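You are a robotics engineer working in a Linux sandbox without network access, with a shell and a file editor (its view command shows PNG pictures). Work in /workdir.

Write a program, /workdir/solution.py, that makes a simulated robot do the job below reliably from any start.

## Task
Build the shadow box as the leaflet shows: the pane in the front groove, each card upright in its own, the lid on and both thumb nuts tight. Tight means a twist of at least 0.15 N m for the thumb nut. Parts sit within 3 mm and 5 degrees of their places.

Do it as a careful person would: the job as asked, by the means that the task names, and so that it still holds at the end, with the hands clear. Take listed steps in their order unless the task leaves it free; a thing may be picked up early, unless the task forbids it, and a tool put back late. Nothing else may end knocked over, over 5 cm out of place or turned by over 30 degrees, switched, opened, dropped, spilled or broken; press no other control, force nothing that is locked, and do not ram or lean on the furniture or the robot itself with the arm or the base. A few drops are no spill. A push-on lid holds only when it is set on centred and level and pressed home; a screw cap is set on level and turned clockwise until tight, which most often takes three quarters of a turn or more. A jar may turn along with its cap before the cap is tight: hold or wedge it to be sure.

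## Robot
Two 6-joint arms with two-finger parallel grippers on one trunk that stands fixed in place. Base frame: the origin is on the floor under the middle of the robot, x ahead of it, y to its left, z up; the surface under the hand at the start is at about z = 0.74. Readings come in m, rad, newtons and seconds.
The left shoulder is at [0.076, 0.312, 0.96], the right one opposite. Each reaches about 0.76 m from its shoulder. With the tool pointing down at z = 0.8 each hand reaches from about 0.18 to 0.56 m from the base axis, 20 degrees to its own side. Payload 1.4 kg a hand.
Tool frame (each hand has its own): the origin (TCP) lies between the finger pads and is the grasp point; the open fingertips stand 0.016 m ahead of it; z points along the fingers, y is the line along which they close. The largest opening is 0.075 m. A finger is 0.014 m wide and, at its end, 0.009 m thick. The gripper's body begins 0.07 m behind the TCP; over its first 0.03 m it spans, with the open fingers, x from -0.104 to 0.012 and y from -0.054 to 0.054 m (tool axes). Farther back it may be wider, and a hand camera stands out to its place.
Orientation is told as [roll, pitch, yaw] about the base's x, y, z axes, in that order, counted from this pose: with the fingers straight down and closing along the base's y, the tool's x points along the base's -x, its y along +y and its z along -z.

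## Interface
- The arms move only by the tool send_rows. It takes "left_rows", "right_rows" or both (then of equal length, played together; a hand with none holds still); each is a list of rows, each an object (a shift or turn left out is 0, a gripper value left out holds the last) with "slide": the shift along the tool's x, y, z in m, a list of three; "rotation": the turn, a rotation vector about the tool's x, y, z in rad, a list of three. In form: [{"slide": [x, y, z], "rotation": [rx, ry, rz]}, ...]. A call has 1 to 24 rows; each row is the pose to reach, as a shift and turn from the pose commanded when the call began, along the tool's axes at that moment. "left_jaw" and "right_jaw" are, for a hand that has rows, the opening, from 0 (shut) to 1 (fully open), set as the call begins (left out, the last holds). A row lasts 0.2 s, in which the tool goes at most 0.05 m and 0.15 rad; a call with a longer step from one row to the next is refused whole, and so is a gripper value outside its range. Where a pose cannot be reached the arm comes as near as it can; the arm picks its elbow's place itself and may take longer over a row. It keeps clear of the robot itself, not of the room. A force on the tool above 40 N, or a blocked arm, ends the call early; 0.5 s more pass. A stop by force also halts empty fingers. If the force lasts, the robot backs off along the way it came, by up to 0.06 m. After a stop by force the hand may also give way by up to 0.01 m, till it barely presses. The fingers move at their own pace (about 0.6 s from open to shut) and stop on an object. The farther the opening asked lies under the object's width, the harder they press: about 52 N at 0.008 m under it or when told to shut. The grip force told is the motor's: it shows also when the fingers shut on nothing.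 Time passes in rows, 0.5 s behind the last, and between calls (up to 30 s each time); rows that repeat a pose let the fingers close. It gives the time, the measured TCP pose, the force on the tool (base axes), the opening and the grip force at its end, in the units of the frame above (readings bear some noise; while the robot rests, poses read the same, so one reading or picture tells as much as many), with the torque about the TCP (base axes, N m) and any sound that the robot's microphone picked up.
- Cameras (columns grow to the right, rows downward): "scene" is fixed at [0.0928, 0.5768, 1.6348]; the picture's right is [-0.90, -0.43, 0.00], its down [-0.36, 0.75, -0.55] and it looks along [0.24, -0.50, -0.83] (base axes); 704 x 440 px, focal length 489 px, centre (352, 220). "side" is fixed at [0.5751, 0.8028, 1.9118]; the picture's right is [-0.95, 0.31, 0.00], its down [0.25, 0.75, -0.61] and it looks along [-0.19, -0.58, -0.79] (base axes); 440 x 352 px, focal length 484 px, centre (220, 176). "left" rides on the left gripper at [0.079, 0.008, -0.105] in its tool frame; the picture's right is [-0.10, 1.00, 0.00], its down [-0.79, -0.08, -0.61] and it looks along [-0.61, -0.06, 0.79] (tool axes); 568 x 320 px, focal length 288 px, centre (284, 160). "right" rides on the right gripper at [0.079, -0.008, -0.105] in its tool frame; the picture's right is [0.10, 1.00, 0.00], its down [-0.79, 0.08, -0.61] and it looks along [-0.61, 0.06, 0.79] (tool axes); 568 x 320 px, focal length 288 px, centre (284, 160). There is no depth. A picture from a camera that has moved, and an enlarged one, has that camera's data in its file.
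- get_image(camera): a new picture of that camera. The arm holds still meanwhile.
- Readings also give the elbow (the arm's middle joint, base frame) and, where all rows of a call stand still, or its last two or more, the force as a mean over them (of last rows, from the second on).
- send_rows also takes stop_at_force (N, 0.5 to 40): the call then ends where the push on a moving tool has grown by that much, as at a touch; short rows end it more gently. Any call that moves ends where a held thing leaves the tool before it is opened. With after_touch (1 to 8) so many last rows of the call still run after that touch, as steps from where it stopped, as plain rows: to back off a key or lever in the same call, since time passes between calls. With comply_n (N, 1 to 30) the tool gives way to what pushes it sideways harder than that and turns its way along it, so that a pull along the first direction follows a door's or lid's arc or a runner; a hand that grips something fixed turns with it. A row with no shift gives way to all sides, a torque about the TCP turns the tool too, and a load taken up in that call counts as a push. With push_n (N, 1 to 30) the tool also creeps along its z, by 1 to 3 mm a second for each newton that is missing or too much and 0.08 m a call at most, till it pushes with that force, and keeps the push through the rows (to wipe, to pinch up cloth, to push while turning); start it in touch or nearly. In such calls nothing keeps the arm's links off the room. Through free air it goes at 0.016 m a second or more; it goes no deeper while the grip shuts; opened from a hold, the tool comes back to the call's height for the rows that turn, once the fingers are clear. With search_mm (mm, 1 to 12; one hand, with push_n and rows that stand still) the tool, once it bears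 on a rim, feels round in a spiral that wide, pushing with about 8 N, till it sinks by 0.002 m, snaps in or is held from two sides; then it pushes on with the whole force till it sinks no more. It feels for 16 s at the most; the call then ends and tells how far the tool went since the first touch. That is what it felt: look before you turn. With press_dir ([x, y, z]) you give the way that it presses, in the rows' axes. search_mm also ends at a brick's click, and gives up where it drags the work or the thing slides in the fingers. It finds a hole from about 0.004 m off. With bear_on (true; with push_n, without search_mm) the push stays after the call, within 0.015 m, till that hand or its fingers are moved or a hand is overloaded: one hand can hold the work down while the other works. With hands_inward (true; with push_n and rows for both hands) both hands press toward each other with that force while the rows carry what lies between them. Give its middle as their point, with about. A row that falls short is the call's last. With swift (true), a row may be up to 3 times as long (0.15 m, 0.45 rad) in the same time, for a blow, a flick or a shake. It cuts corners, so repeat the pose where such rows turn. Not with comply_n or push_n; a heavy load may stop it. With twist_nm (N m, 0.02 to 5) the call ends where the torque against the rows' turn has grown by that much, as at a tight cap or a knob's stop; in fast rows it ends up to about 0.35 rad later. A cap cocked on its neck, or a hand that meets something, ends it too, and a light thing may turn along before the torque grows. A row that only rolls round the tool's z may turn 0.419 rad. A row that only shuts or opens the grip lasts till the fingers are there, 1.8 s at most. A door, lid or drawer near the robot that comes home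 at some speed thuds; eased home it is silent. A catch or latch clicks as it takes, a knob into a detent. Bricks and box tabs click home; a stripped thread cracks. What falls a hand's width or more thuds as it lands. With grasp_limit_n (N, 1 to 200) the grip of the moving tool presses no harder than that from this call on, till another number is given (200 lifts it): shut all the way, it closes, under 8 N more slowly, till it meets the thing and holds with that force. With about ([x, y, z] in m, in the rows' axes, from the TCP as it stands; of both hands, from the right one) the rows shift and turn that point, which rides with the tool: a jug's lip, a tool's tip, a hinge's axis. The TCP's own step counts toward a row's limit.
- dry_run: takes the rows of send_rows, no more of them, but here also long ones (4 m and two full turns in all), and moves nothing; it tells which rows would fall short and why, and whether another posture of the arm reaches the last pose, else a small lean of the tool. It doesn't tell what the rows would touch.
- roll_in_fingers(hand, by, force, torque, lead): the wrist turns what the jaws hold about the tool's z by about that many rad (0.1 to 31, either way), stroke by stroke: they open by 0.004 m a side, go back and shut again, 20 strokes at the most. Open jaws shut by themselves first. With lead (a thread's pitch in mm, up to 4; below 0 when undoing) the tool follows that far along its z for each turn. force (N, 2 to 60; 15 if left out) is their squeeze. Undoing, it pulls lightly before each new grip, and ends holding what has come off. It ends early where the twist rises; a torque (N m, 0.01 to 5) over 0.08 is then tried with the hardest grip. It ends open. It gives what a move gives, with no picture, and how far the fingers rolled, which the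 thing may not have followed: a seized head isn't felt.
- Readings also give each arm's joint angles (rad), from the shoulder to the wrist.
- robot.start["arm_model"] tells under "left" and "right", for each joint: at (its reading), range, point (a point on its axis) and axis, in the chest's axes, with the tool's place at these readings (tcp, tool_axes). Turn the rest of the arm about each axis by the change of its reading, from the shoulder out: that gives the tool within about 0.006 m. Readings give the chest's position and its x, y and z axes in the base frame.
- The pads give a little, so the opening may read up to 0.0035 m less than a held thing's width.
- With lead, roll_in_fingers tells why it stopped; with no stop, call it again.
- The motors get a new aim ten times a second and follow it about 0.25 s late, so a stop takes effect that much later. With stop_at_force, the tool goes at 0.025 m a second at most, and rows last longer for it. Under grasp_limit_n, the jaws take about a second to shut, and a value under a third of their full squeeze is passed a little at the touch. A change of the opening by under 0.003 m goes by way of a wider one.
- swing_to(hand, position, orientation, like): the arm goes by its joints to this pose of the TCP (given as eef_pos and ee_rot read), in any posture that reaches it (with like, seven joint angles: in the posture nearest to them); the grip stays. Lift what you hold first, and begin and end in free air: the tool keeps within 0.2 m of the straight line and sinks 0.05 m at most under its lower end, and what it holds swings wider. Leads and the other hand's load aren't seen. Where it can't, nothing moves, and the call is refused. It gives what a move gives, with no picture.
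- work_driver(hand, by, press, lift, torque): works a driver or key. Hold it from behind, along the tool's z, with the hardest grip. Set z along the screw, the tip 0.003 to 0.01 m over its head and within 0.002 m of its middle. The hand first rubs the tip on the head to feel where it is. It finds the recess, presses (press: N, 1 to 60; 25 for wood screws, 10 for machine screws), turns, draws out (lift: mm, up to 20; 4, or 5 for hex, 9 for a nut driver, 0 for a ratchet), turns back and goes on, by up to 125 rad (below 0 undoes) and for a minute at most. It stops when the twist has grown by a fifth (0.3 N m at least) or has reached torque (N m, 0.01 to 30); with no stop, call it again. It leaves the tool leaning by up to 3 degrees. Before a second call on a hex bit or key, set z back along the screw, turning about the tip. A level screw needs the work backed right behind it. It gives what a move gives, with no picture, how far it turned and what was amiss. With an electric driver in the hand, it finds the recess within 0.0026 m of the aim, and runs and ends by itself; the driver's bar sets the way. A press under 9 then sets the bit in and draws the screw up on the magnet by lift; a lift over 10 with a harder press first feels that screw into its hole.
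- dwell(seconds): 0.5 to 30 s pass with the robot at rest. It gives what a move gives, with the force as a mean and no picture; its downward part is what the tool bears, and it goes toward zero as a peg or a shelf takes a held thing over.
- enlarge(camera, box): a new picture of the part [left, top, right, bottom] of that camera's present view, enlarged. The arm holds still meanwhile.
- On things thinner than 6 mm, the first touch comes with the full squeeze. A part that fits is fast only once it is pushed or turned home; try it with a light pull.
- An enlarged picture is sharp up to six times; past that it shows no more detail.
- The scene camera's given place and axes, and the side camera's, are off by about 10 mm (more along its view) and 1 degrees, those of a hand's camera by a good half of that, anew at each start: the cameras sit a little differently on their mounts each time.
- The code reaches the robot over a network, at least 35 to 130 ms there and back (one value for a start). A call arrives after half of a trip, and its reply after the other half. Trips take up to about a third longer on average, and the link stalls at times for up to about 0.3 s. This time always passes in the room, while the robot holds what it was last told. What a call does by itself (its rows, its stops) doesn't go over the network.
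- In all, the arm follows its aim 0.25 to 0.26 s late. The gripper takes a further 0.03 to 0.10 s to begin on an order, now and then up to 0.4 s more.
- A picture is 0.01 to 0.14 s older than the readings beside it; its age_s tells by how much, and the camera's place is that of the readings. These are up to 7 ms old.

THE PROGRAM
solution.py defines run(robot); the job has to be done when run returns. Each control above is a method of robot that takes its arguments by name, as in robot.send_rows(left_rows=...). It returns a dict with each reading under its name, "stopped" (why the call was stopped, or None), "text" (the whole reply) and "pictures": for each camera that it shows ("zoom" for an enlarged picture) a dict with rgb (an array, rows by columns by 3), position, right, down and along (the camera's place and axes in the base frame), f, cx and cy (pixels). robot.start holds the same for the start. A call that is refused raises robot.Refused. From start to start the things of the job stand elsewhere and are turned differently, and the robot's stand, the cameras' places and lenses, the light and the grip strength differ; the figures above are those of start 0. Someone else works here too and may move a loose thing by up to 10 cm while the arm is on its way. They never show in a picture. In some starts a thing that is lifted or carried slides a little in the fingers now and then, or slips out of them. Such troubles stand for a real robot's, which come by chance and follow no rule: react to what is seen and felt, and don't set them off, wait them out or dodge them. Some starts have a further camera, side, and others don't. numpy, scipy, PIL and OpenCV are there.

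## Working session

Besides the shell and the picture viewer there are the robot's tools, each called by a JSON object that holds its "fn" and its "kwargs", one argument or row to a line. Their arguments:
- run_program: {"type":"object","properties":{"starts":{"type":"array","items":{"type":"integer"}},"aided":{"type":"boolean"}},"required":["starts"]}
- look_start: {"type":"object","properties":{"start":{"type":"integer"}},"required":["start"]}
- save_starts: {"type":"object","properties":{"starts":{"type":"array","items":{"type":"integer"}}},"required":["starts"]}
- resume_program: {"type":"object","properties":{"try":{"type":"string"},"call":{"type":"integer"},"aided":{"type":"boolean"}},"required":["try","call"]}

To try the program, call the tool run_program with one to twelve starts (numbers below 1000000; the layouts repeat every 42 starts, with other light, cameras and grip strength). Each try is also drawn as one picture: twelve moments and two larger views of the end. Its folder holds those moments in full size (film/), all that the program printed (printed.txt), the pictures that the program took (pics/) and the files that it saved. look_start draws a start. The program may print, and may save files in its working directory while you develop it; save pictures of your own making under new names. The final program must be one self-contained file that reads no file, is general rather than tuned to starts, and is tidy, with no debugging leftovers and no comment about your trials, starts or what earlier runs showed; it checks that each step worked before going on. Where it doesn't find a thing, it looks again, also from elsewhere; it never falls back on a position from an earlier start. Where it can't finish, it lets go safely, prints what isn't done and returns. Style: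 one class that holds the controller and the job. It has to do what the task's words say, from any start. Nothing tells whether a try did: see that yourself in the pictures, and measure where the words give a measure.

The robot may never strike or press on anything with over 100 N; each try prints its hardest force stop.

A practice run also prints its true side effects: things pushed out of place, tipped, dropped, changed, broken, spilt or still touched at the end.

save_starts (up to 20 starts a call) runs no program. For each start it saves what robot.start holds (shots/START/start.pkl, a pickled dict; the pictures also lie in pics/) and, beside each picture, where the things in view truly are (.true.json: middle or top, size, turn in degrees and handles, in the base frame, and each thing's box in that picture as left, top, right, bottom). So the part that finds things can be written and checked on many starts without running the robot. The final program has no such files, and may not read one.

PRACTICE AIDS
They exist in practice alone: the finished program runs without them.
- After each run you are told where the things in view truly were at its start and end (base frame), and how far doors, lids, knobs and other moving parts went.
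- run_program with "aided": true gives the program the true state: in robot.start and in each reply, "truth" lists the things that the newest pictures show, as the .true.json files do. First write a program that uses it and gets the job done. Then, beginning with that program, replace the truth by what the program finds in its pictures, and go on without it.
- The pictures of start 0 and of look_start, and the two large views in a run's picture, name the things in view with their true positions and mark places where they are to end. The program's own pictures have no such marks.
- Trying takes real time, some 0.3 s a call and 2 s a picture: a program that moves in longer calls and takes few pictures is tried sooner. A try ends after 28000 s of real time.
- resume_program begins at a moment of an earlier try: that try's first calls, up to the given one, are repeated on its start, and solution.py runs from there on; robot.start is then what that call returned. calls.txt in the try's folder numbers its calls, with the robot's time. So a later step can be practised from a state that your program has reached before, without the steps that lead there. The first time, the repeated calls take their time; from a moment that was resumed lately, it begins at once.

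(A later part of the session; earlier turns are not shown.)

{"fn": "run_program", "kwargs": {
  "starts": [20,21,22,23,24,25,26,27,28,29,30,31],
  "aided": false
}}

```text
start 20: the program ran to its end; ended at 1341 s after 630 calls; force stops 0; side effects: none; picture: runs/030_start20/film.png
truly, at the start (base frame, m): box frame middle [0.425, -0.199, 0.808], turned -167.0 degrees; front pane middle [0.494, -0.405, 0.796], turned -85.0 degrees; snow card middle [0.504, 0.094, 0.796], turned -63.0 degrees; fir card middle [0.542, -0.401, 0.796], turned -85.0 degrees; village card middle [0.461, 0.073, 0.796], turned -63.0 degrees; hill card middle [0.59, -0.397, 0.796], turned -85.0 degrees; mountain card middle [0.546, 0.116, 0.796], turned -63.0 degrees; sky card middle [0.638, -0.393, 0.796], turned -85.0 degrees; backing card middle [0.589, 0.138, 0.796], turned -63.0 degrees; frame lid middle [0.321, 0.097, 0.753], turned -91.0 degrees; thumb nut middle [0.394, -0.355, 0.747], turned 111.0 degrees; thumb nut middle [0.356, -0.424, 0.747], turned 116.0 degrees; ribbon reel middle [0.385, 0.405, 0.749], turned -80.0 degrees; red mailer right inner wall middle [0.393, 0.535, 0.741], turned to -0.0 degrees (shut 90.0, open 0.0); red mailer right wall top middle [0.393, 0.565, 0.741], turned to -0.0 degrees (shut 90.0, open 0.0); red mailer right front ear middle [0.315, 0.604, 0.741], turned to -0.0 degrees (shut 90.0, open 0.0)
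truly, at the end (base frame, m): box frame middle [0.341, -0.114, 0.808], turned -94.0 degrees; front pane middle [0.299, -0.112, 0.808], turned 86.0 degrees; snow card middle [0.311, -0.111, 0.808], turned -94.0 degrees; fir card middle [0.323, -0.113, 0.808], turned 86.0 degrees; village card middle [0.335, -0.114, 0.808], turned -94.0 degrees; hill card middle [0.347, -0.115, 0.808], turned 86.0 degrees; mountain card middle [0.359, -0.115, 0.808], turned -94.0 degrees; sky card middle [0.371, -0.117, 0.808], turned 86.0 degrees; backing card middle [0.383, -0.116, 0.808], turned -94.0 degrees; frame lid middle [0.34, -0.115, 0.872], turned -94.0 degrees; thumb nut middle [0.347, -0.034, 0.874], turned -170.0 degrees; thumb nut middle [0.336, -0.194, 0.874], turned 168.0 degrees; ribbon reel middle [0.385, 0.405, 0.749], turned -80.0 degrees; card holder middle [0.524, 0.105, 0.754], turned -63.0 degrees; red mailer right inner wall middle [0.393, 0.535, 0.741], turned to -0.0 degrees (shut 90.0, open 0.0); card holder middle [0.537, -0.387, 0.754], turned -70.0 degrees
truly, parts that move: red mailer right inner wall turns from 90 (shut) to 0 (open) degrees: -0 at the start, -0 to -0 on the way, -0 at the end; red mailer right wall top turns from 90 (shut) to 0 (open) degrees: -0 at the start, -0 to -0 on the way, -0 at the end; red mailer right front ear turns from 90 (shut) to 0 (open) degrees: -0 at the start, -0 to -0 on the way, -0 at the end

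start 21: the program ran to its end; ended at 1418 s after 687 calls; force stops 0; side effects: none; picture: runs/030_start21/film.png
truly, at the start (base frame, m): box frame middle [0.413, -0.077, 0.808], turned 146.0 degrees; front pane middle [0.368, -0.265, 0.796], turned -88.0 degrees; snow card middle [0.409, 0.133, 0.796], turned -83.0 degrees; fir card middle [0.416, -0.263, 0.796], turned -88.0 degrees; village card middle [0.361, 0.127, 0.796], turned -83.0 degrees; hill card middle [0.463, -0.262, 0.796], turned -88.0 degrees; mountain card middle [0.456, 0.139, 0.796], turned -83.0 degrees; sky card middle [0.511, -0.26, 0.796], turned -88.0 degrees; backing card middle [0.504, 0.145, 0.796], turned -83.0 degrees; frame lid middle [0.255, 0.15, 0.753], turned -84.0 degrees; thumb nut middle [0.225, -0.138, 0.747], turned 24.0 degrees; thumb nut middle [0.279, -0.347, 0.747], turned 127.0 degrees; card holder middle [0.433, 0.136, 0.754], turned -83.0 degrees; card holder middle [0.439, -0.262, 0.754], turned -88.0 degrees; shadow box leaflet middle [0.68, -0.133, 0.873], turned -89.0 degrees
truly, at the end (base frame, m): box frame middle [0.413, -0.074, 0.808], turned 149.0 degrees; front pane middle [0.436, -0.037, 0.808], turned 149.0 degrees; snow card middle [0.429, -0.048, 0.808], turned -30.0 degrees; fir card middle [0.423, -0.058, 0.808], turned 150.0 degrees; village card middle [0.416, -0.068, 0.808], turned -30.0 degrees; hill card middle [0.411, -0.079, 0.808], turned 149.0 degrees; mountain card middle [0.405, -0.089, 0.808], turned -31.0 degrees; sky card middle [0.399, -0.1, 0.808], turned 149.0 degrees; backing card middle [0.393, -0.11, 0.808], turned -31.0 degrees; frame lid middle [0.413, -0.074, 0.872], turned -30.0 degrees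; thumb nut middle [0.482, -0.114, 0.874], turned 4.0 degrees; thumb nut middle [0.345, -0.033, 0.874], turned 171.0 degrees; card holder middle [0.433, 0.136, 0.754], turned -83.0 degrees; ribbon reel middle [0.285, 0.505, 0.749], turned -80.0 degrees

start 22: the program ran to its end; ended at 1376 s after 650 calls; force stops 0; side effects: none; picture: runs/030_start22/film.png
truly, at the start (base frame, m): box frame middle [0.413, -0.096, 0.808], turned 102.0 degrees; front pane middle [0.358, -0.313, 0.796], turned -101.0 degrees; snow card middle [0.415, 0.121, 0.796], turned -69.0 degrees; fir card middle [0.405, -0.322, 0.796], turned -101.0 degrees; village card middle [0.37, 0.103, 0.796], turned -69.0 degrees; hill card middle [0.452, -0.331, 0.796], turned -101.0 degrees; mountain card middle [0.46, 0.138, 0.796], turned -69.0 degrees; sky card middle [0.499, -0.34, 0.796], turned -101.0 degrees; backing card middle [0.504, 0.155, 0.796], turned -69.0 degrees; frame lid middle [0.249, 0.122, 0.753], turned -99.0 degrees; thumb nut middle [0.244, -0.312, 0.747], turned 83.0 degrees; thumb nut middle [0.184, -0.268, 0.747], turned 97.0 degrees; ribbon reel middle [0.285, 0.455, 0.749], turned -80.0 degrees; red mailer right inner wall middle [0.293, 0.585, 0.741], turned to -0.0 degrees (shut 90.0, open 0.0); red mailer right wall top middle [0.293, 0.615, 0.741], turned to -0.0 degrees (shut 90.0, open 0.0); card holder middle [0.429, -0.327, 0.754], turned -101.0 degrees
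truly, at the end (base frame, m): box frame middle [0.368, -0.1, 0.808], turned 77.0 degrees; front pane middle [0.409, -0.11, 0.808], turned 77.0 degrees; snow card middle [0.397, -0.106, 0.808], turned -103.0 degrees; fir card middle [0.386, -0.104, 0.808], turned 77.0 degrees; village card middle [0.374, -0.102, 0.808], turned -103.0 degrees; hill card middle [0.362, -0.098, 0.808], turned 77.0 degrees; mountain card middle [0.351, -0.096, 0.808], turned -103.0 degrees; sky card middle [0.339, -0.092, 0.808], turned 77.0 degrees; backing card middle [0.327, -0.091, 0.808], turned -104.0 degrees; frame lid middle [0.369, -0.1, 0.872], turned -103.0 degrees; thumb nut middle [0.387, -0.022, 0.874], turned 114.0 degrees; thumb nut middle [0.349, -0.178, 0.874], turned 21.0 degrees; card holder middle [0.44, 0.13, 0.754], turned -69.0 degrees; card holder middle [0.429, -0.327, 0.754], turned -101.0 degrees
truly, parts that move: red mailer right inner wall turns from 90 (shut) to 0 (open) degrees: -0 at the start, -0 to -0 on the way, -0 at the end; red mailer right wall top turns from 90 (shut) to 0 (open) degrees: -0 at the start, -0 to -0 on the way, -0 at the end

start 23: the program ran to its end; ended at 1411 s after 674 calls; force stops 0; side effects: none; picture: runs/030_start23/film.png
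truly, at the start (base frame, m): box frame middle [0.4, 0.007, 0.808], turned -35.0 degrees; front pane middle [0.415, -0.253, 0.796], turned -116.0 degrees; snow card middle [0.508, 0.235, 0.796], turned -114.0 degrees; fir card middle [0.458, -0.274, 0.796], turned -116.0 degrees; village card middle [0.464, 0.254, 0.796], turned -114.0 degrees; hill card middle [0.501, -0.296, 0.796], turned -116.0 degrees; mountain card middle [0.551, 0.215, 0.796], turned -114.0 degrees; sky card middle [0.544, -0.317, 0.796], turned -116.0 degrees; backing card middle [0.595, 0.196, 0.796], turned -114.0 degrees; frame lid middle [0.339, 0.238, 0.753], turned -91.0 degrees; thumb nut middle [0.439, -0.139, 0.747], turned 111.0 degrees; thumb nut middle [0.364, -0.124, 0.747], turned 117.0 degrees; card holder middle [0.48, -0.285, 0.754], turned -116.0 degrees; card holder middle [0.53, 0.225, 0.754], turned -114.0 degrees
truly, at the end (base frame, m): box frame middle [0.351, 0.041, 0.808], turned 17.0 degrees; front pane middle [0.363, 0.001, 0.808], turned -162.0 degrees; snow card middle [0.36, 0.012, 0.808], turned -163.0 degrees; fir card middle [0.356, 0.024, 0.808], turned -163.0 degrees; village card middle [0.353, 0.035, 0.808], turned -163.0 degrees; hill card middle [0.348, 0.046, 0.808], turned -163.0 degrees; mountain card middle [0.346, 0.058, 0.808], turned -163.0 degrees; sky card middle [0.342, 0.069, 0.808], turned -163.0 degrees; backing card middle [0.338, 0.081, 0.808], turned -163.0 degrees; frame lid middle [0.35, 0.04, 0.872], turned -163.0 degrees; thumb nut middle [0.275, 0.017, 0.874], turned -166.0 degrees; thumb nut middle [0.427, 0.065, 0.874], turned 88.0 degrees; card holder middle [0.48, -0.285, 0.754], turned -116.0 degrees
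truly, parts that move: red mailer right inner wall turns from 90 (shut) to 0 (open) degrees: -0 at the start, -0 to -0 on the way, -0 at the end

start 24: the program ran to its end; ended at 1350 s after 634 calls; force stops 0; side effects: none; picture: runs/030_start24/film.png
truly, at the start (base frame, m): box frame middle [0.407, -0.109, 0.808], turned 138.0 degrees; front pane middle [0.368, -0.31, 0.796], turned -101.0 degrees; snow card middle [0.449, 0.133, 0.796], turned -84.0 degrees; fir card middle [0.415, -0.319, 0.796], turned -101.0 degrees; village card middle [0.401, 0.128, 0.796], turned -84.0 degrees; hill card middle [0.462, -0.328, 0.796], turned -101.0 degrees; mountain card middle [0.496, 0.137, 0.796], turned -84.0 degrees; sky card middle [0.509, -0.337, 0.796], turned -101.0 degrees; backing card middle [0.544, 0.142, 0.796], turned -84.0 degrees; frame lid middle [0.275, 0.141, 0.753], turned -95.0 degrees; thumb nut middle [0.261, -0.306, 0.747], turned -33.0 degrees; thumb nut middle [0.31, -0.359, 0.747], turned 83.0 degrees; ribbon reel middle [0.335, 0.455, 0.749], turned -80.0 degrees; red mailer right inner wall middle [0.343, 0.585, 0.741], turned to -0.0 degrees (shut 90.0, open 0.0); red mailer right wall top middle [0.343, 0.615, 0.741], turned to -0.0 degrees (shut 90.0, open 0.0); red mailer right front ear middle [0.265, 0.654, 0.741], turned to -0.0 degrees (shut 90.0, open 0.0)
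truly, at the end (base frame, m): box frame middle [0.409, -0.108, 0.808], turned 138.0 degrees; front pane middle [0.438, -0.077, 0.808], turned 138.0 degrees; snow card middle [0.43, -0.086, 0.808], turned -42.0 degrees; fir card middle [0.422, -0.094, 0.808], turned 138.0 degrees; village card middle [0.414, -0.104, 0.808], turned -42.0 degrees; hill card middle [0.406, -0.113, 0.808], turned 138.0 degrees; mountain card middle [0.398, -0.121, 0.808], turned -42.0 degrees; sky card middle [0.389, -0.129, 0.808], turned 138.0 degrees; backing card middle [0.381, -0.139, 0.808], turned -42.0 degrees; frame lid middle [0.41, -0.107, 0.872], turned -42.0 degrees; thumb nut middle [0.35, -0.054, 0.874], turned -115.0 degrees; thumb nut middle [0.469, -0.161, 0.874], turned -6.0 degrees; card holder middle [0.472, 0.135, 0.754], turned -84.0 degrees; ribbon reel middle [0.335, 0.455, 0.749], turned -80.0 degrees; red mailer right inner wall middle [0.343, 0.585, 0.741], turned to -0.0 degrees (shut 90.0, open 0.0)
truly, parts that move: red mailer right inner wall turns from 90 (shut) to 0 (open) degrees: -0 at the start, -0 to -0 on the way, -0 at the end; red mailer right wall top turns from 90 (shut) to 0 (open) degrees: -0 at the start, -0 to -0 on the way, -0 at the end; red mailer right front ear turns from 90 (shut) to 0 (open) degrees: -0 at the start, -0 to -0 on the way, -0 at the end

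start 25: the program ran to its end; ended at 370 s after 207 calls; force stops 0; side effects: none; picture: runs/030_start25/film.png
truly, at the start (base frame, m): box frame middle [0.447, -0.1, 0.808], turned 135.0 degrees; front pane middle [0.334, -0.329, 0.796], turned -73.0 degrees; snow card middle [0.424, 0.153, 0.796], turned -101.0 degrees; fir card middle [0.38, -0.315, 0.796], turned -73.0 degrees; village card middle [0.377, 0.162, 0.796], turned -101.0 degrees; hill card middle [0.425, -0.3, 0.796], turned -73.0 degrees; mountain card middle [0.471, 0.144, 0.796], turned -101.0 degrees; sky card middle [0.471, -0.286, 0.796], turned -73.0 degrees; backing card middle [0.518, 0.135, 0.796], turned -101.0 degrees; frame lid middle [0.249, 0.093, 0.753], turned -95.0 degrees; thumb nut middle [0.196, -0.3, 0.747], turned -81.0 degrees; thumb nut middle [0.269, -0.337, 0.747], turned 107.0 degrees; ribbon reel middle [0.285, 0.455, 0.749], turned -80.0 degrees; card holder middle [0.402, -0.308, 0.754], turned -73.0 degrees; red mailer right inner wall middle [0.293, 0.585, 0.741], turned to -0.0 degrees (shut 90.0, open 0.0); red mailer right wall top middle [0.293, 0.615, 0.741], turned to -0.0 degrees (shut 90.0, open 0.0)
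truly, at the end (base frame, m): box frame middle [0.375, -0.118, 0.808], turned -179.0 degrees; front pane middle [0.334, -0.329, 0.796], turned -73.0 degrees; snow card middle [0.424, 0.153, 0.796], turned -101.0 degrees; fir card middle [0.38, -0.315, 0.796], turned -73.0 degrees; village card middle [0.377, 0.162, 0.796], turned -101.0 degrees; hill card middle [0.425, -0.3, 0.796], turned -73.0 degrees; mountain card middle [0.472, 0.144, 0.796], turned -101.0 degrees; sky card middle [0.471, -0.286, 0.796], turned -73.0 degrees; backing card middle [0.52, 0.141, 0.796], turned -101.0 degrees; frame lid middle [0.249, 0.093, 0.753], turned -95.0 degrees; thumb nut middle [0.196, -0.3, 0.747], turned -81.0 degrees; thumb nut middle [0.269, -0.337, 0.747], turned 107.0 degrees; card holder middle [0.448, 0.149, 0.754], turned -101.0 degrees; ribbon reel middle [0.285, 0.455, 0.749], turned -80.0 degrees
truly, parts that move: red mailer right inner wall turns from 90 (shut) to 0 (open) degrees: -0 at the start, -0 to -0 on the way, -0 at the end; red mailer right wall top turns from 90 (shut) to 0 (open) degrees: -0 at the start, -0 to -0 on the way, -0 at the end
Stopped: the backing does not go into its place. Not done: backing, sky, mountain, hill, village, fir, snow, pane, lid, first nut, second nut.

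start 26: the program ran to its end; ended at 1265 s after 622 calls; force stops 0; side effects: none; picture: runs/030_start26/film.png
truly, at the start (base frame, m): box frame middle [0.507, -0.013, 0.808], turned 23.0 degrees; front pane middle [0.457, -0.29, 0.796], turned -62.0 degrees; snow card middle [0.501, 0.218, 0.796], turned -71.0 degrees; fir card middle [0.5, -0.268, 0.796], turned -62.0 degrees; village card middle [0.455, 0.202, 0.796], turned -71.0 degrees; hill card middle [0.542, -0.245, 0.796], turned -62.0 degrees; mountain card middle [0.546, 0.234, 0.796], turned -71.0 degrees; sky card middle [0.585, -0.223, 0.796], turned -62.0 degrees; backing card middle [0.591, 0.249, 0.796], turned -71.0 degrees; frame lid middle [0.324, 0.126, 0.753], turned -87.0 degrees; thumb nut middle [0.289, -0.061, 0.747], turned 126.0 degrees; thumb nut middle [0.306, -0.278, 0.747], turned -10.0 degrees; ribbon reel middle [0.385, 0.555, 0.749], turned -80.0 degrees; red mailer right inner wall middle [0.393, 0.685, 0.741], turned to -0.0 degrees (shut 90.0, open 0.0); red mailer right wall top middle [0.393, 0.715, 0.741], turned to -0.0 degrees (shut 90.0, open 0.0); red mailer right front ear middle [0.315, 0.755, 0.741], turned to -0.0 degrees (shut 90.0, open 0.0)
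truly, at the end (base frame, m): box frame middle [0.407, -0.064, 0.808], turned -96.0 degrees; front pane middle [0.365, -0.06, 0.808], turned 84.0 degrees; snow card middle [0.377, -0.061, 0.808], turned -96.0 degrees; fir card middle [0.389, -0.062, 0.808], turned 84.0 degrees; village card middle [0.401, -0.064, 0.808], turned -96.0 degrees; hill card middle [0.413, -0.065, 0.808], turned 84.0 degrees; mountain card middle [0.425, -0.067, 0.808], turned -96.0 degrees; sky card middle [0.436, -0.067, 0.808], turned 84.0 degrees; backing card middle [0.449, -0.067, 0.808], turned -96.0 degrees; frame lid middle [0.407, -0.064, 0.872], turned -96.0 degrees; thumb nut middle [0.415, 0.016, 0.874], turned 82.0 degrees; thumb nut middle [0.399, -0.143, 0.874], turned -87.0 degrees; card holder middle [0.523, 0.226, 0.754], turned -71.0 degrees
truly, parts that move: red mailer right inner wall turns from 90 (shut) to 0 (open) degrees: -0 at the start, -0 to -0 on the way, -0 at the end; red mailer right wall top turns from 90 (shut) to 0 (open) degrees: -0 at the start, -0 to -0 on the way, -0 at the end; red mailer right front ear turns from 90 (shut) to 0 (open) degrees: -0 at the start, -0 to -0 on the way, -0 at the end

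start 27: the program ran to its end; ended at 1245 s after 582 calls; force stops 0; side effects: none; picture: runs/030_start27/film.png
truly, at the start (base frame, m): box frame middle [0.36, -0.128, 0.808], turned 170.0 degrees; front pane middle [0.376, -0.309, 0.796], turned -104.0 degrees; snow card middle [0.459, 0.065, 0.796], turned -100.0 degrees; fir card middle [0.422, -0.321, 0.796], turned -104.0 degrees; village card middle [0.412, 0.073, 0.796], turned -100.0 degrees; hill card middle [0.469, -0.333, 0.796], turned -104.0 degrees; mountain card middle [0.506, 0.056, 0.796], turned -100.0 degrees; sky card middle [0.515, -0.345, 0.796], turned -104.0 degrees; backing card middle [0.554, 0.048, 0.796], turned -100.0 degrees; frame lid middle [0.295, 0.117, 0.753], turned -95.0 degrees; thumb nut middle [0.3, -0.237, 0.747], turned 52.0 degrees; thumb nut middle [0.306, -0.397, 0.747], turned 66.0 degrees; ribbon reel middle [0.335, 0.455, 0.749], turned -80.0 degrees; red mailer right inner wall middle [0.343, 0.585, 0.741], turned to -0.0 degrees (shut 90.0, open 0.0); red mailer right wall top middle [0.343, 0.615, 0.741], turned to -0.0 degrees (shut 90.0, open 0.0); card holder middle [0.446, -0.327, 0.754], turned -104.0 degrees
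truly, at the end (base frame, m): box frame middle [0.36, -0.127, 0.808], turned 171.0 degrees; front pane middle [0.367, -0.086, 0.808], turned 171.0 degrees; snow card middle [0.365, -0.097, 0.808], turned 171.0 degrees; fir card middle [0.363, -0.109, 0.808], turned 171.0 degrees; village card middle [0.36, -0.121, 0.808], turned 171.0 degrees; hill card middle [0.359, -0.133, 0.808], turned 171.0 degrees; mountain card middle [0.357, -0.145, 0.808], turned 171.0 degrees; sky card middle [0.356, -0.157, 0.808], turned 171.0 degrees; backing card middle [0.353, -0.168, 0.808], turned 171.0 degrees; frame lid middle [0.36, -0.126, 0.872], turned -9.0 degrees; thumb nut middle [0.281, -0.114, 0.874], turned 180.0 degrees; thumb nut middle [0.439, -0.139, 0.874], turned -81.0 degrees; ribbon reel middle [0.335, 0.455, 0.749], turned -80.0 degrees; card holder middle [0.483, 0.061, 0.754], turned -100.0 degrees
truly, parts that move: red mailer right inner wall turns from 90 (shut) to 0 (open) degrees: -0 at the start, -0 to -0 on the way, -0 at the end; red mailer right wall top turns from 90 (shut) to 0 (open) degrees: -0 at the start, -0 to -0 on the way, -0 at the end

start 28: the program ran to its end; ended at 1445 s after 688 calls; force stops 0; side effects: none; picture: runs/030_start28/film.png
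truly, at the start (base frame, m): box frame middle [0.506, -0.072, 0.808], turned -17.0 degrees; front pane middle [0.436, -0.348, 0.796], turned -73.0 degrees; snow card middle [0.5, 0.193, 0.796], turned -73.0 degrees; fir card middle [0.482, -0.334, 0.796], turned -73.0 degrees; village card middle [0.454, 0.179, 0.796], turned -73.0 degrees; hill card middle [0.528, -0.321, 0.796], turned -73.0 degrees; mountain card middle [0.546, 0.206, 0.796], turned -73.0 degrees; sky card middle [0.574, -0.307, 0.796], turned -73.0 degrees; backing card middle [0.592, 0.22, 0.796], turned -73.0 degrees; frame lid middle [0.33, 0.155, 0.753], turned -93.0 degrees; thumb nut middle [0.361, -0.109, 0.747], turned 122.0 degrees; thumb nut middle [0.309, -0.325, 0.747], turned 54.0 degrees; ribbon reel middle [0.385, 0.505, 0.749], turned -80.0 degrees; red mailer right inner wall middle [0.393, 0.635, 0.741], turned to -0.0 degrees (shut 90.0, open 0.0); card holder middle [0.505, -0.328, 0.754], turned -73.0 degrees; red mailer right wall top middle [0.393, 0.665, 0.741], turned to -0.0 degrees (shut 90.0, open 0.0)
truly, at the end (base frame, m): box frame middle [0.468, -0.001, 0.808], turned -85.0 degrees; front pane middle [0.426, -0.004, 0.808], turned 95.0 degrees; snow card middle [0.439, -0.003, 0.808], turned -85.0 degrees; fir card middle [0.45, -0.002, 0.808], turned 95.0 degrees; village card middle [0.463, -0.002, 0.808], turned -85.0 degrees; hill card middle [0.475, -0.001, 0.808], turned 95.0 degrees; mountain card middle [0.487, 0.0, 0.808], turned -85.0 degrees; sky card middle [0.498, 0.001, 0.808], turned 95.0 degrees; backing card middle [0.51, 0.002, 0.808], turned -85.0 degrees; frame lid middle [0.469, -0.001, 0.872], turned -85.0 degrees; thumb nut middle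 [0.462, 0.079, 0.874], turned 78.0 degrees; thumb nut middle [0.475, -0.081, 0.874], turned 128.0 degrees
truly, parts that move: red mailer right inner wall turns from 90 (shut) to 0 (open) degrees: -0 at the start, -0 to -0 on the way, -0 at the end; red mailer right wall top turns from 90 (shut) to 0 (open) degrees: -0 at the start, -0 to -0 on the way, -0 at the end

start 29: the program ran to its end; ended at 231 s after 113 calls; force stops 0; side effects: none; picture: runs/030_start29/film.png
truly, at the start (base frame, m): box frame middle [0.451, -0.053, 0.808], turned 95.0 degrees; front pane middle [0.381, -0.276, 0.796], turned -74.0 degrees; snow card middle [0.484, 0.155, 0.796], turned -103.0 degrees; fir card middle [0.427, -0.263, 0.796], turned -74.0 degrees; village card middle [0.437, 0.166, 0.796], turned -103.0 degrees; hill card middle [0.473, -0.25, 0.796], turned -74.0 degrees; mountain card middle [0.53, 0.144, 0.796], turned -103.0 degrees; sky card middle [0.519, -0.236, 0.796], turned -74.0 degrees; backing card middle [0.577, 0.133, 0.796], turned -103.0 degrees; frame lid middle [0.317, 0.212, 0.753], turned -97.0 degrees; thumb nut middle [0.277, -0.192, 0.747], turned 8.0 degrees; thumb nut middle [0.263, -0.241, 0.747], turned 152.0 degrees; ribbon reel middle [0.335, 0.505, 0.749], turned -80.0 degrees; red mailer right inner wall middle [0.343, 0.635, 0.741], turned to -0.0 degrees (shut 90.0, open 0.0); red mailer right wall top middle [0.343, 0.665, 0.741], turned to -0.0 degrees (shut 90.0, open 0.0); card holder middle [0.45, -0.256, 0.754], turned -74.0 degrees
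truly, at the end (base frame, m): box frame middle [0.391, -0.047, 0.808], turned 95.0 degrees; front pane middle [0.381, -0.276, 0.796], turned -74.0 degrees; snow card middle [0.464, 0.162, 0.796], turned -84.0 degrees; fir card middle [0.427, -0.263, 0.796], turned -74.0 degrees; village card middle [0.415, 0.157, 0.796], turned -84.0 degrees; hill card middle [0.473, -0.25, 0.796], turned -74.0 degrees; mountain card middle [0.511, 0.166, 0.796], turned -84.0 degrees; sky card middle [0.519, -0.236, 0.796], turned -74.0 degrees; backing card middle [0.349, -0.05, 0.808], turned -85.0 degrees; frame lid middle [0.317, 0.212, 0.753], turned -97.0 degrees; thumb nut middle [0.277, -0.192, 0.747], turned 8.0 degrees; thumb nut middle [0.263, -0.241, 0.747], turned 152.0 degrees; card holder middle [0.45, -0.256, 0.754], turned -74.0 degrees; card holder middle [0.487, 0.164, 0.754], turned -84.0 degrees
truly, parts that move: red mailer right inner wall turns from 90 (shut) to 0 (open) degrees: -0 at the start, -0 to -0 on the way, -0 at the end; red mailer right wall top turns from 90 (shut) to 0 (open) degrees: -0 at the start, -0 to -0 on the way, -0 at the end
Stopped: the backing has fallen. Not done: backing, sky, mountain, hill, village, fir, snow, pane, lid, first nut, second nut.

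start 30: the program ran to its end; ended at 1280 s after 625 calls; force stops 0; side effects: none; picture: runs/030_start30/film.png
truly, at the start (base frame, m): box frame middle [0.444, -0.036, 0.808], turned 175.0 degrees; front pane middle [0.328, -0.195, 0.796], turned -119.0 degrees; snow card middle [0.427, 0.142, 0.796], turned -86.0 degrees; fir card middle [0.37, -0.219, 0.796], turned -119.0 degrees; village card middle [0.379, 0.138, 0.796], turned -86.0 degrees; hill card middle [0.412, -0.242, 0.796], turned -119.0 degrees; mountain card middle [0.475, 0.145, 0.796], turned -86.0 degrees; sky card middle [0.454, -0.265, 0.796], turned -119.0 degrees; backing card middle [0.523, 0.148, 0.796], turned -86.0 degrees; frame lid middle [0.247, 0.198, 0.753], turned -106.0 degrees; thumb nut middle [0.239, -0.194, 0.747], turned -68.0 degrees; thumb nut middle [0.248, -0.279, 0.747], turned -55.0 degrees; card holder middle [0.451, 0.143, 0.754], turned -86.0 degrees; card holder middle [0.391, -0.23, 0.754], turned -119.0 degrees; shadow box leaflet middle [0.685, 0.039, 0.873], turned -96.0 degrees
truly, at the end (base frame, m): box frame middle [0.301, -0.008, 0.808], turned 107.0 degrees; front pane middle [0.341, 0.004, 0.808], turned -73.0 degrees; snow card middle [0.331, 0.0, 0.808], turned -73.0 degrees; fir card middle [0.318, -0.003, 0.808], turned -73.0 degrees; village card middle [0.307, -0.007, 0.808], turned -73.0 degrees; hill card middle [0.295, -0.01, 0.808], turned -73.0 degrees; mountain card middle [0.284, -0.014, 0.808], turned -73.0 degrees; sky card middle [0.272, -0.016, 0.808], turned -73.0 degrees; backing card middle [0.261, -0.02, 0.808], turned -73.0 degrees; frame lid middle [0.301, -0.008, 0.872], turned 107.0 degrees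; thumb nut middle [0.278, 0.068, 0.874], turned 116.0 degrees; thumb nut middle [0.325, -0.085, 0.874], turned -65.0 degrees; ribbon reel middle [0.285, 0.505, 0.749], turned -80.0 degrees; card holder middle [0.451, 0.143, 0.754], turned -86.0 degrees
truly, parts that move: red mailer right inner wall turns from 90 (shut) to 0 (open) degrees: -0 at the start, -0 to -0 on the way, -0 at the end

start 31: the program ran to its end; ended at 1418 s after 635 calls; force stops 0; side effects: none; picture: runs/030_start31/film.png
truly, at the start (base frame, m): box frame middle [0.346, -0.021, 0.808], turned -102.0 degrees; front pane middle [0.374, -0.271, 0.796], turned -76.0 degrees; snow card middle [0.459, 0.223, 0.796], turned -86.0 degrees; fir card middle [0.421, -0.26, 0.796], turned -76.0 degrees; village card middle [0.411, 0.22, 0.796], turned -86.0 degrees; hill card middle [0.467, -0.249, 0.796], turned -76.0 degrees; mountain card middle [0.507, 0.226, 0.796], turned -86.0 degrees; sky card middle [0.514, -0.237, 0.796], turned -76.0 degrees; backing card middle [0.554, 0.23, 0.796], turned -86.0 degrees; frame lid middle [0.278, 0.199, 0.753], turned -93.0 degrees; thumb nut middle [0.227, -0.186, 0.747], turned 97.0 degrees; thumb nut middle [0.277, -0.257, 0.747], turned 70.0 degrees; ribbon reel middle [0.335, 0.555, 0.749], turned -80.0 degrees; red mailer right inner wall middle [0.343, 0.685, 0.741], turned to -0.0 degrees (shut 90.0, open 0.0); red mailer right wall top middle [0.343, 0.715, 0.741], turned to -0.0 degrees (shut 90.0, open 0.0); card holder middle [0.444, -0.254, 0.754], turned -76.0 degrees
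truly, at the end (base frame, m): box frame middle [0.322, -0.023, 0.808], turned -76.0 degrees; front pane middle [0.281, -0.033, 0.808], turned -75.0 degrees; snow card middle [0.293, -0.03, 0.808], turned -76.0 degrees; fir card middle [0.304, -0.027, 0.808], turned -76.0 degrees; village card middle [0.316, -0.024, 0.808], turned -76.0 degrees; hill card middle [0.328, -0.022, 0.808], turned -76.0 degrees; mountain card middle [0.339, -0.018, 0.808], turned -76.0 degrees; sky card middle [0.351, -0.015, 0.808], turned -76.0 degrees; backing card middle [0.362, -0.013, 0.808], turned -76.0 degrees; frame lid middle [0.321, -0.023, 0.872], turned -76.0 degrees; thumb nut middle [0.342, -0.1, 0.874], turned -132.0 degrees; thumb nut middle [0.302, 0.055, 0.874], turned -28.0 degrees; card holder middle [0.482, 0.225, 0.754], turned -86.0 degrees; card holder middle [0.444, -0.255, 0.754], turned -76.0 degrees; ribbon reel middle [0.335, 0.555, 0.749], turned -80.0 degrees
truly, parts that move: red mailer right inner wall turns from 90 (shut) to 0 (open) degrees: -0 at the start, -0 to -0 on the way, -0 at the end; red mailer right wall top turns from 90 (shut) to 0 (open) degrees: -0 at the start, -0 to -0 on the way, -0 at the end
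```

```bash
cd /workdir && sed -n '/survey/,$p' runs/030_start29/log.txt | cut -c1-220 | tail -45; echo ------; sed -n '/before backing/,$p' runs/030_start25/log.txt | cut -c1-200 | head -90
```

```text
 81   172s     slide l [0.9 -0.6 -2.8] left [0.4 1.0 -1.5][-0.1 0.3 0.1] F [2.3 0.5 0.4] w 33.4
 82   173s   grasped True w 1.8
 83   175s     slide l [0.0 0.0 59.6] left [0.8 0.1 1.3][0.0 0.0 -0.0] F [-5.5 -0.2 -1.6] w 1.8
 84   177s     travel r [0.278 -0.253 1.085] left [7.9 -6.9 4.4] room 0.14 free 100 w 75.0
 85   182s     travel l [0.339 -0.028 0.995] left [0.5 -0.7 2.1] room 0.51 free 30 w 1.8
 86   188s     travel r [0.248 -0.221 0.952] left [2.8 -2.0 -3.5] room 0.34 free 71 w 75.0
 89   189s   find box [88] share 0.71 n 416 [-1.0 -3.3 0.3][-0.1 -0.1 -0.3] 0.4s
 89   189s   find box [89] share 0.84 n 398 [1.6 -2.6 -0.4][0.8 0.7 -0.5] 0.3s
 89   189s   find left [89, 88] share 0.78 n 256 [0.6 0.3 4.9][0.4 8.9 -0.6] 0.3s
 89   189s   ALIGN True [-11.9 -7.8 123.1][-0.3 10.1 0.4] 
 90   193s     slide l [6.5 7.2 -22.6] left [-2.1 0.5 -0.2][0.1 -0.5 0.3] F [1.7 -1.4 0.3] w 1.8
 91   194s     slide l [0.6 -1.5 1.5] left [-2.2 0.3 -0.7][0.0 -0.5 0.3] F [-1.5 0.8 -1.8] w 1.8
 92   194s     slide l [0.4 -1.3 1.9] left [-1.0 -0.4 0.1][0.2 -0.2 0.0] F [3.3 -1.8 0.8] w 1.8
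 93   195s     slide l [-0.4 -0.8 0.5] left [-0.8 -0.1 -0.1][0.2 -0.2 -0.0] F [2.2 -2.5 0.1] w 1.8
 95   195s   find box [94] share 0.76 n 355 [-1.7 0.3 0.9][-0.9 -1.0 0.6] 0.3s
 95   195s   find box [95] share 0.83 n 316 [-0.3 -0.3 1.3][0.1 -0.3 0.4] 0.2s
 95   195s   find left [95, 94] share 0.66 n 209 [-0.3 0.4 -0.4][0.2 0.3 -0.6] 0.5s
 95   195s   ALIGN True [-2.2 -0.6 103.6][0.0 0.3 0.1] 
 96   198s     slide l [0.8 -1.7 1.3] left [-0.4 -0.1 0.9][0.3 -0.1 -0.1] F [-1.8 0.3 -1.4] w 1.8
 98   198s   find box [97] share 0.76 n 372 [-1.2 1.0 -0.3][-1.0 -0.9 0.5] 0.3s
 98   198s   find box [98] share 0.83 n 302 [0.1 0.3 -0.2][-0.1 -0.3 0.2] 0.2s
 98   198s   find left [98, 97] share 0.68 n 216 [-0.9 0.2 0.5][0.1 0.2 -0.3] 0.6s
 98   198s   ALIGN True [-0.8 0.8 105.8][0.1 0.0 0.1] 
 99   202s     slide l [-0.7 -0.9 -17.8] left [2.1 -0.3 1.7][0.1 0.2 -0.1] F [-0.8 0.6 1.0] w 1.8
101   202s   find box [100] share 0.79 n 321 [-0.9 2.0 -0.1][-0.9 -1.0 0.6] 0.3s
101   202s   find box [101] share 0.82 n 346 [-0.7 0.3 1.0][0.1 -0.3 0.1] 0.2s
101   202s   find left [101, 100] share 0.71 n 184 [-0.9 0.1 0.1][-0.1 0.2 -0.2] 0.6s
101   202s   ALIGN True [-0.3 0.7 90.1][0.2 -0.2 -0.0] 
102   206s     slide l [-0.8 -1.0 -35.0] left [0.6 0.6 0.5][0.1 0.3 -0.2] F [0.3 0.3 0.6] w 1.8
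104   206s   find box [103] share 0.81 n 325 [0.0 2.0 -0.9][-0.8 -0.9 0.6] 0.4s
104   206s   find box [104] share 0.85 n 478 [0.1 0.8 -0.7][0.2 -0.2 -0.4] 0.3s
104   206s   find left [104, 103] share 0.70 n 162 [-0.9 -0.2 0.0][-0.1 0.1 0.2] 0.5s
104   206s   ALIGN True [0.7 0.5 56.7][0.4 -0.2 0.1] 
105   210s   ! send_rows | stopped in row 8 (left hand): the held thing left the tool; the commanded pose is now the measured one
105   210s SLIPPED ['backing']
105   210s ==  slipped real 837s cpu 140s
106   210s []
108   213s     slide l [0.0 0.0 60.0] left [0.1 -0.9 -1.4][0.2 0.3 -0.3] F [0.7 -0.8 0.3] w 16.0
109   221s     travel l [0.508 0.153 0.920] left [0.9 1.9 -2.0] room 0.32 free 45 w 75.0
111   222s   find village holder [111] share 0.53 n 653 [-0.9 2.4 -1.4][0.7 0.5 0.9] 0.8s
111   222s   find backing [111] share 0.00 n 0 [0.0 0.0 0.0][0.0 0.0 0.0] 0.2s
112   228s     travel l [0.373 0.214 1.130] left [-2.0 1.4 0.0] room 0.54 free 100 w 75.0
113   231s     travel r [0.318 -0.375 1.019] left [-0.3 -3.9 1.3] room 0.54 free 57 w 75.0
113   231s DONE []
113   231s end real 866s cpu 144s
------
 45    67s ==  before backing real 605s cpu 99s
 45    67s SHOVE box [29.4 58.2 0.0][0.0 0.0 45.2]
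 45    67s GRASP box right [77 0 110] tilt -0
 46   112s     travel r [0.388 -0.045 0.905] left [0.5 -0.5 -0.0] room 0.23 free 22 w 50.1
 47   112s   find box [47] share 0.87 n 572 [2.7 0.6 1.2][-0.5 -0.7 0.1] 0.4s
 48   114s     slide r [-1.7 -0.7 -28.9] left [-0.8 -1.7 -2.3][0.1 -0.5 -0.1] F [2.0 2.4 -0.2] w 50.1
 49   116s     slide r [1.8 -0.7 -21.7] left [0.5 0.5 1.9][-0.1 -0.1 -0.2] F [-0.7 -0.3 0.6] w 50.1
 50   117s   grasped True w 24.0
 51   119s     slide r [0.0 0.0 12.0] left [1.9 -2.6 -5.4][1.3 0.4 -0.1] F [-3.9 -2.9 -8.3] w 24.0
 52   123s     slide r [-81.9 -77.9 1.9] left [1.9 -2.1 -4.0][1.2 0.6 -0.4] F [3.5 1.6 -9.9] w 24.0
 53   124s     slide r [2.2 -1.9 4.0] left [1.3 -3.0 -3.4][1.3 0.6 -0.4] F [3.4 1.7 -10.0] w 24.0
 54   125s     slide r [3.1 -1.4 3.3] left [1.1 -4.3 -2.6][1.5 0.4 0.2] F [1.9 0.7 -9.7] w 24.0
 55   126s     slide r [4.4 -1.1 2.5] left [0.7 -4.4 -2.0][1.5 0.4 0.1] F [-0.4 0.0 -11.7] w 24.0
 56   126s     slide r [4.4 -0.7 1.9] left [1.5 -6.7 -1.0][1.5 0.4 0.4] F [2.3 2.3 -11.1] w 24.0
 57   128s     slide r [0.0 0.0 -12.0] left [-2.1 -2.2 6.6][-0.2 -0.5 -0.4] F [-4.5 4.4 4.0] w 24.0
 59   131s     slide r [0.0 0.0 60.0] left [0.6 6.2 -0.4][-1.4 -0.5 0.4] F [-1.6 -0.4 -2.0] w 50.1
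 60   131s   find box [60] share 0.74 n 505 [1.4 -3.3 1.5][-0.7 -0.2 1.0] 0.4s
 60   131s   shoved, off [12.6 -3.1 1.5][-0.7 -0.2 1.0] 
 60   131s GRASP backing right [36 -0 98] tilt -42
 61   152s     travel r [0.508 0.101 0.898] left [-4.0 4.0 -3.5] room 0.18 free 40 w 34.3
 62   152s   find village holder [62] share 0.69 n 695 [-0.2 -1.6 6.6][-0.2 1.1 0.3] 0.9s
 63   155s     slide r [-5.3 2.8 -28.9] left [-2.5 2.9 0.0][-0.8 -0.7 0.2] F [-1.1 -0.5 0.2] w 34.3
 64   156s     slide r [-2.5 2.4 -22.3] left [-0.7 2.0 1.6][-0.9 -0.2 0.3] F [4.8 3.1 -0.5] w 34.3
 65   157s     slide r [-1.6 2.0 -0.7] left [2.3 3.2 1.4][-0.9 0.3 0.6] F [-3.3 -2.9 -0.5] w 34.3
 66   158s     slide r [-3.3 -0.1 -2.6] left [1.4 2.1 -0.3][-0.4 0.3 0.3] F [-2.6 -2.2 0.8] w 34.3
 67   158s     slide r [-2.3 -0.8 -0.8] left [2.2 2.1 0.4][-0.3 0.2 0.2] F [-1.3 -1.1 -0.1] w 34.3
 68   159s     slide r [-2.3 -0.8 -1.8] left [0.9 1.9 -0.5][-0.2 -0.0 0.1] F [1.6 0.9 0.2] w 34.3
 69   161s   grasped True w 1.8
 70   163s     slide r [0.0 0.0 97.5] left [3.8 1.2 0.7][-0.2 0.8 0.4] F [-2.4 -1.6 0.1] w 1.8
 71   167s     travel r [0.333 -0.162 0.988] left [2.6 0.8 2.8] room 0.90 free 28 w 1.8
 72   173s     travel l [0.317 0.079 1.065] left [0.3 -1.9 3.4] room 0.22 free 100 w 75.2
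 75   174s   find box [74] share 0.77 n 525 [-2.4 1.6 -0.4][1.4 -0.1 -0.2] 0.4s
 75   174s   find box [75] share 0.79 n 340 [-2.6 -0.0 0.0][0.3 0.2 -0.5] 0.3s
 75   174s   find right [75, 74] share 0.73 n 227 [-0.6 -0.5 -0.9][-0.1 0.1 -0.9] 0.3s
 75   174s   ALIGN True [7.2 2.5 130.7][0.6 -1.5 1.7] 
 76   178s     slide r [4.8 2.8 -26.5] left [0.0 0.0 1.6][-0.2 -0.5 0.4] F [0.7 0.5 1.6] w 1.8
 77   179s     slide r [1.1 0.0 -1.2] left [-1.2 0.3 0.6][-0.2 -0.4 0.2] F [1.7 1.2 -0.6] w 1.8
 78   179s     slide r [1.3 0.3 0.4] left [-1.2 0.5 0.3][-0.2 -0.2 -0.0] F [1.5 1.0 0.6] w 1.8
 79   180s     slide r [1.1 0.5 0.6] left [-1.5 -0.1 0.4][-0.1 -0.2 0.1] F [0.7 0.2 -0.1] w 1.8
 80   181s     slide r [1.4 -0.1 0.6] left [-1.6 0.5 -0.2][-0.2 -0.3 0.0] F [-0.8 -1.2 0.0] w 1.8
 82   181s   find box [81] share 0.78 n 532 [1.2 1.0 -0.9][1.1 -0.6 0.3] 0.4s
 82   181s   find box [82] share 0.83 n 402 [1.4 -1.3 0.3][-0.1 -0.2 0.2] 0.3s
 82   181s   find right [82, 81] share 0.73 n 246 [-0.2 -0.1 0.2][-0.0 0.1 0.2] 0.3s
 82   181s   ALIGN True [0.7 1.9 103.3][0.1 -0.3 -0.5] 
 83   184s     slide r [0.2 1.4 1.5] left [0.3 0.4 -0.6][-0.0 0.2 -0.5] F [-0.4 -0.5 -1.9] w 1.8
 84   184s     slide r [-0.6 0.4 0.3] left [0.4 0.8 -0.8][-0.0 0.2 -0.6] F [0.8 -0.2 -1.3] w 1.8
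 85   185s     slide r [-0.8 0.8 0.3] left [-0.1 -0.6 -0.8][0.1 0.2 -0.2] F [-0.7 -0.8 -0.7] w 1.8
 86   186s     slide r [-0.5 -0.7 0.7] left [-0.5 -0.4 -0.7][0.1 0.1 -0.2] F [-0.9 -0.6 -1.8] w 1.8
 88   186s   find box [87] share 0.78 n 532 [-0.5 2.2 -1.0][1.2 -0.3 0.1] 0.4s
 88   186s   find box [88] share 0.84 n 393 [0.1 -0.3 -0.3][-0.1 0.1 0.0] 0.3s
 88   186s   find right [88, 87] share 0.72 n 242 [0.2 -0.0 -0.1][0.0 -0.1 0.0] 0.3s
 88   186s   ALIGN True [-0.5 -0.6 104.5][-0.1 0.1 -0.1] 
 89   189s     slide r [-0.3 -0.4 -16.4] left [1.6 0.1 2.1][-0.2 -0.1 -0.1] F [-0.1 0.4 -0.3] w 1.8
 91   189s   find box [90] share 0.77 n 523 [-0.8 2.3 -0.8][1.2 -0.4 0.0] 0.3s
 91   189s   find box [91] share 0.85 n 456 [-0.5 0.5 0.1][-0.1 0.0 0.0] 0.3s
 91   189s   find right [91, 90] share 0.73 n 233 [-0.2 -0.0 0.2][0.0 -0.0 0.0] 0.3s
 91   189s   ALIGN True [0.6 -0.3 90.5][0.2 -0.1 -0.1] 
 92   193s     slide r [0.4 -0.3 -35.6] left [2.0 0.4 0.4][-0.4 -0.2 -0.0] F [-1.1 0.1 1.4] w 1.8
 94   193s   find box [93] share 0.78 n 527 [-0.1 2.4 -0.1][1.4 -0.5 0.0] 0.4s
 94   193s   find box [94] share 0.83 n 563 [0.0 1.2 -0.3][-0.0 0.0 -0.2] 0.3s
 94   193s   find right [94, 93] share 0.73 n 199 [0.2 -0.1 -0.1][-0.1 0.0 0.1] 0.3s
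 94   193s   ALIGN True [-1.0 -0.3 56.8][0.2 -0.2 -0.1] 
 95   197s   ! send_rows | stopped in row 8 (right hand): the force on the tool changed by as much as was asked; the commanded pose now lies on the row's line, as far along as the tool got
 95   197s     slide r [-1.2 -0.2 -39.9] left [4.1 0.2 3.9][-0.3 0.2 0.2] F [-2.7 -1.3 0.7] w 1.8
 96   200s     slide r [0.0 0.0 99.5] left [0.3 -1.7 -2.2][0.8 0.3 -0.0] F [0.9 0.2 -2.0] w 1.8
 97   200s   find box [97] share 0.73 n 495 [-0.8 0.4 -1.0][1.2 -0.6 0.3] 0.4s
 98   202s     travel r [0.337 -0.158 0.987] left [0.0 -0.6 0.3] room 0.90 free 33 w 1.8
 99   208s     travel l [0.361 0.048 1.028] left [1.3 -0.9 2.0] room 0.20 free 48 w 75.2
102   209s   find box [101] share 0.78 n 530 [0.9 0.8 1.2][0.1 -0.3 -0.4] 0.4s
102   209s   find box [102] share 0.82 n 285 [1.5 -2.2 1.9][-0.8 0.1 -0.5] 0.3s
102   209s   find right [102, 101] share 0.75 n 226 [-0.8 0.1 -0.0][0.1 0.8 -0.2] 0.3s
102   209s   ALIGN True [-2.2 -2.0 133.7][0.7 -0.6 0.8] 
103   212s     slide r [-3.2 -2.5 -29.1] left [1.0 0.4 -0.7][0.2 -0.3 0.3] F [0.6 0.7 1.4] w 1.8
104   213s     slide r [-1.2 0.3 -0.1] left [1.0 -0.5 -0.4][0.2 -0.2 0.3] F [1.6 0.1 0.3] w 1.8
105   214s     slide r [-1.0 -0.5 -0.4] left [0.7 -1.0 -0.0][0.2 -0.1 0.4] F [0.5 1.7 0.3] w 1.8
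106   215s     slide r [-0.5 -1.0 -0.5] left [-0.3 0.1 -0.3][0.0 -0.2 0.4] F [0.9 0.5 -1.2] w 1.8
108   215s   find box [107] share 0.77 n 525 [0.4 3.5 0.2][1.3 -0.8 -0.1] 0.3s
108   215s   find box [108] share 0.86 n 398 [1.2 0.5 0.7][0.1 -0.4 -0.1] 0.3s
108   215s   find right [108, 107] share 0.77 n 232 [-0.3 -0.1 -0.4][0.0 -0.0 0.1] 0.4s
108   215s   ALIGN True [-0.1 -0.3 104.4][0.1 0.1 0.3] 
109   218s     slide r [0.1 -0.2 -16.4] left [0.3 0.0 0.5][-0.0 0.1 0.0] F [0.6 0.3 -0.6] w 1.8
111   218s   find box [110] share 0.79 n 534 [-0.5 3.0 0.0][1.3 -0.7 -0.1] 0.4s
111   218s   find box [111] share 0.86 n 455 [-0.0 0.1 0.4][-0.1 -0.3 0.2] 0.3s
111   218s   find right [111, 110] share 0.78 n 225 [-1.2 0.0 0.5][0.0 0.3 -0.0] 0.3s
111   218s   ALIGN True [-0.1 -0.3 88.7][0.2 0.1 -0.2] 
112   222s     slide r [0.1 -0.4 -33.6] left [0.3 1.1 -0.3][-0.4 0.3 -0.3] F [0.0 0.8 0.4] w 1.8
114   222s   find box [113] share 0.80 n 540 [-0.3 3.1 0.0][1.4 -0.7 -0.3] 0.4s
114   222s   find box [114] share 0.79 n 534 [0.0 1.4 -0.7][0.1 0.2 -0.2] 0.3s
114   222s   find right [114, 113] share 0.79 n 200 [0.5 -0.1 -0.2][-0.2 -0.2 0.1] 0.3s
114   222s   ALIGN True [-0.9 -0.1 55.9][-0.1 0.3 -0.2] 
```

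```bash
cd /workdir && grep -n -A1 '! send_rows' runs/030_start25/log.txt | cut -c1-170 | grep slide; grep -c . runs/030_start*/log.txt; grep -h 'SLIPPED\|HUNT\|FAILED' runs/030_start*/log.txt | cut -c1-100; for s in 20 21 22 23 24 26 27 28 30 31; do echo $s $(grep -c 'force on the tool changed' runs/030_start$s/log.txt) $(grep -c 'grasped False' runs/030_start$s/log.txt) $(grep -c 'ALIGN False' runs/030_start$s/log.txt) $(grep -c 'INSPECT.*None' runs/030_start$s/log.txt); done; sed -n '/^ *76 /,/^ *81 /p' runs/030_start29/log.txt | cut -c1-200; grep GRASP runs/030_start29/log.txt
```

```text
87- 95   197s     slide r [-1.2 -0.2 -39.9] left [4.1 0.2 3.9][-0.3 0.2 0.2] F [-2.7 -1.3 0.7] w 1.8
115-115   226s     slide r [-0.3 0.3 -38.7] left [3.6 -0.5 4.1][-0.2 0.6 0.0] F [-2.3 -1.1 0.0] w 1.8
142-134   255s     slide r [-0.8 0.1 -38.2] left [3.9 0.3 3.5][-0.0 0.5 -0.0] F [-3.6 0.8 5.8] w 1.8
170-154   284s     slide r [-0.0 -0.1 -39.7] left [3.7 -0.6 3.5][-0.3 -0.0 0.0] F [-3.0 -1.4 1.1] w 1.8
199-175   314s     slide r [-1.0 -0.3 -38.7] left [4.2 -0.2 3.1][-0.2 0.2 0.2] F [-3.5 -1.1 8.2] w 1.8
225-193   341s     slide r [0.7 -0.1 -39.4] left [4.6 -0.3 3.4][-0.2 -0.1 -0.2] F [-1.0 1.1 3.0] w 1.8
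236-203   357s     slide r [1.4 -0.6 -32.4] left [16.5 -2.3 15.6][0.3 0.6 0.0] F [0.2 0.7 0.7] w 1.8
238-206   365s     slide r [0.0 0.0 60.0] left [-2.0 1.3 -3.3][-0.2 0.2 0.2] F [-4.6 -3.9 -0.7] w 15.9
runs/030_start20/log.txt:680
runs/030_start21/log.txt:764
runs/030_start22/log.txt:728
runs/030_start23/log.txt:735
runs/030_start24/log.txt:718
runs/030_start25/log.txt:241
runs/030_start26/log.txt:671
runs/030_start27/log.txt:639
runs/030_start28/log.txt:721
runs/030_start29/log.txt:113
runs/030_start30/log.txt:683
runs/030_start31/log.txt:701
284   595s HUNT pane holder
454   946s HUNT second nut
478   986s HUNT second nut
284   534s HUNT pane holder
274   543s SLIPPED ['lid']
277   546s HUNT lid
283   558s TRAVEL FAILED l [0.200 0.200 1.000] left [6.1 -17.3 -46.2] room 0.08 free 14 w 75.0
436   912s SLIPPED ['second nut']
439   916s HUNT second nut
454   935s HUNT second nut
105   210s SLIPPED ['backing']
330   606s HUNT first nut
20 1 0 0 0
21 5 4 0 2
22 2 1 0 0
23 0 0 0 0
24 1 0 0 1
26 0 0 0 0
27 0 2 0 0
28 0 0 1 0
30 2 1 0 0
31 3 0 0 0
 76   160s   find box [76] share 0.03 n 24 [-0.9 0.9 0.2][0.1 -0.0 0.2] 0.3s
 76   160s   find box [76] share 0.13 n 90 [-1.2 -38.5 1.8][-0.2 0.1 -0.1] 0.9s
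 76   160s   find box [76] share 0.84 n 318 [-0.1 -110.0 1.1][0.3 -0.4 0.5] 1.0s
 76   160s   find box [76] share 0.84 n 319 [-0.1 -110.0 1.1][0.3 -0.4 0.5] 0.3s
 76   160s   SEEK box True
 76   160s   shoved, off [4.7 -41.8 1.1][0.3 -0.3 3.7] 
 76   160s GRASP backing left [-33 0 100] tilt -30
 77   166s     travel l [0.558 0.192 0.901] left [1.7 -0.1 -3.0] room 0.09 free 41 w 33.4
 78   166s   find village holder [78] share 0.69 n 725 [0.1 -0.4 -0.1][0.2 -0.5 -0.4] 0.7s
 79   169s     slide l [1.2 0.3 -34.2] left [-1.3 1.1 -1.1][-0.2 -0.3 0.8] F [4.1 -0.4 0.2] w 33.4
 80   171s     slide l [1.2 -0.5 -22.5] left [0.9 1.0 2.7][-0.2 0.4 0.4] F [-0.3 0.7 0.4] w 33.4
 81   172s     slide l [0.9 -0.6 -2.8] left [0.4 1.0 -1.5][-0.1 0.3 0.1] F [2.3 0.5 0.4] w 33.4
 46   101s GRASP village holder left [-0 -24 102] tilt -0
 58   119s GRASP box right [-77 0 110] tilt -0
 76   160s GRASP backing left [-33 0 100] tilt -30
```

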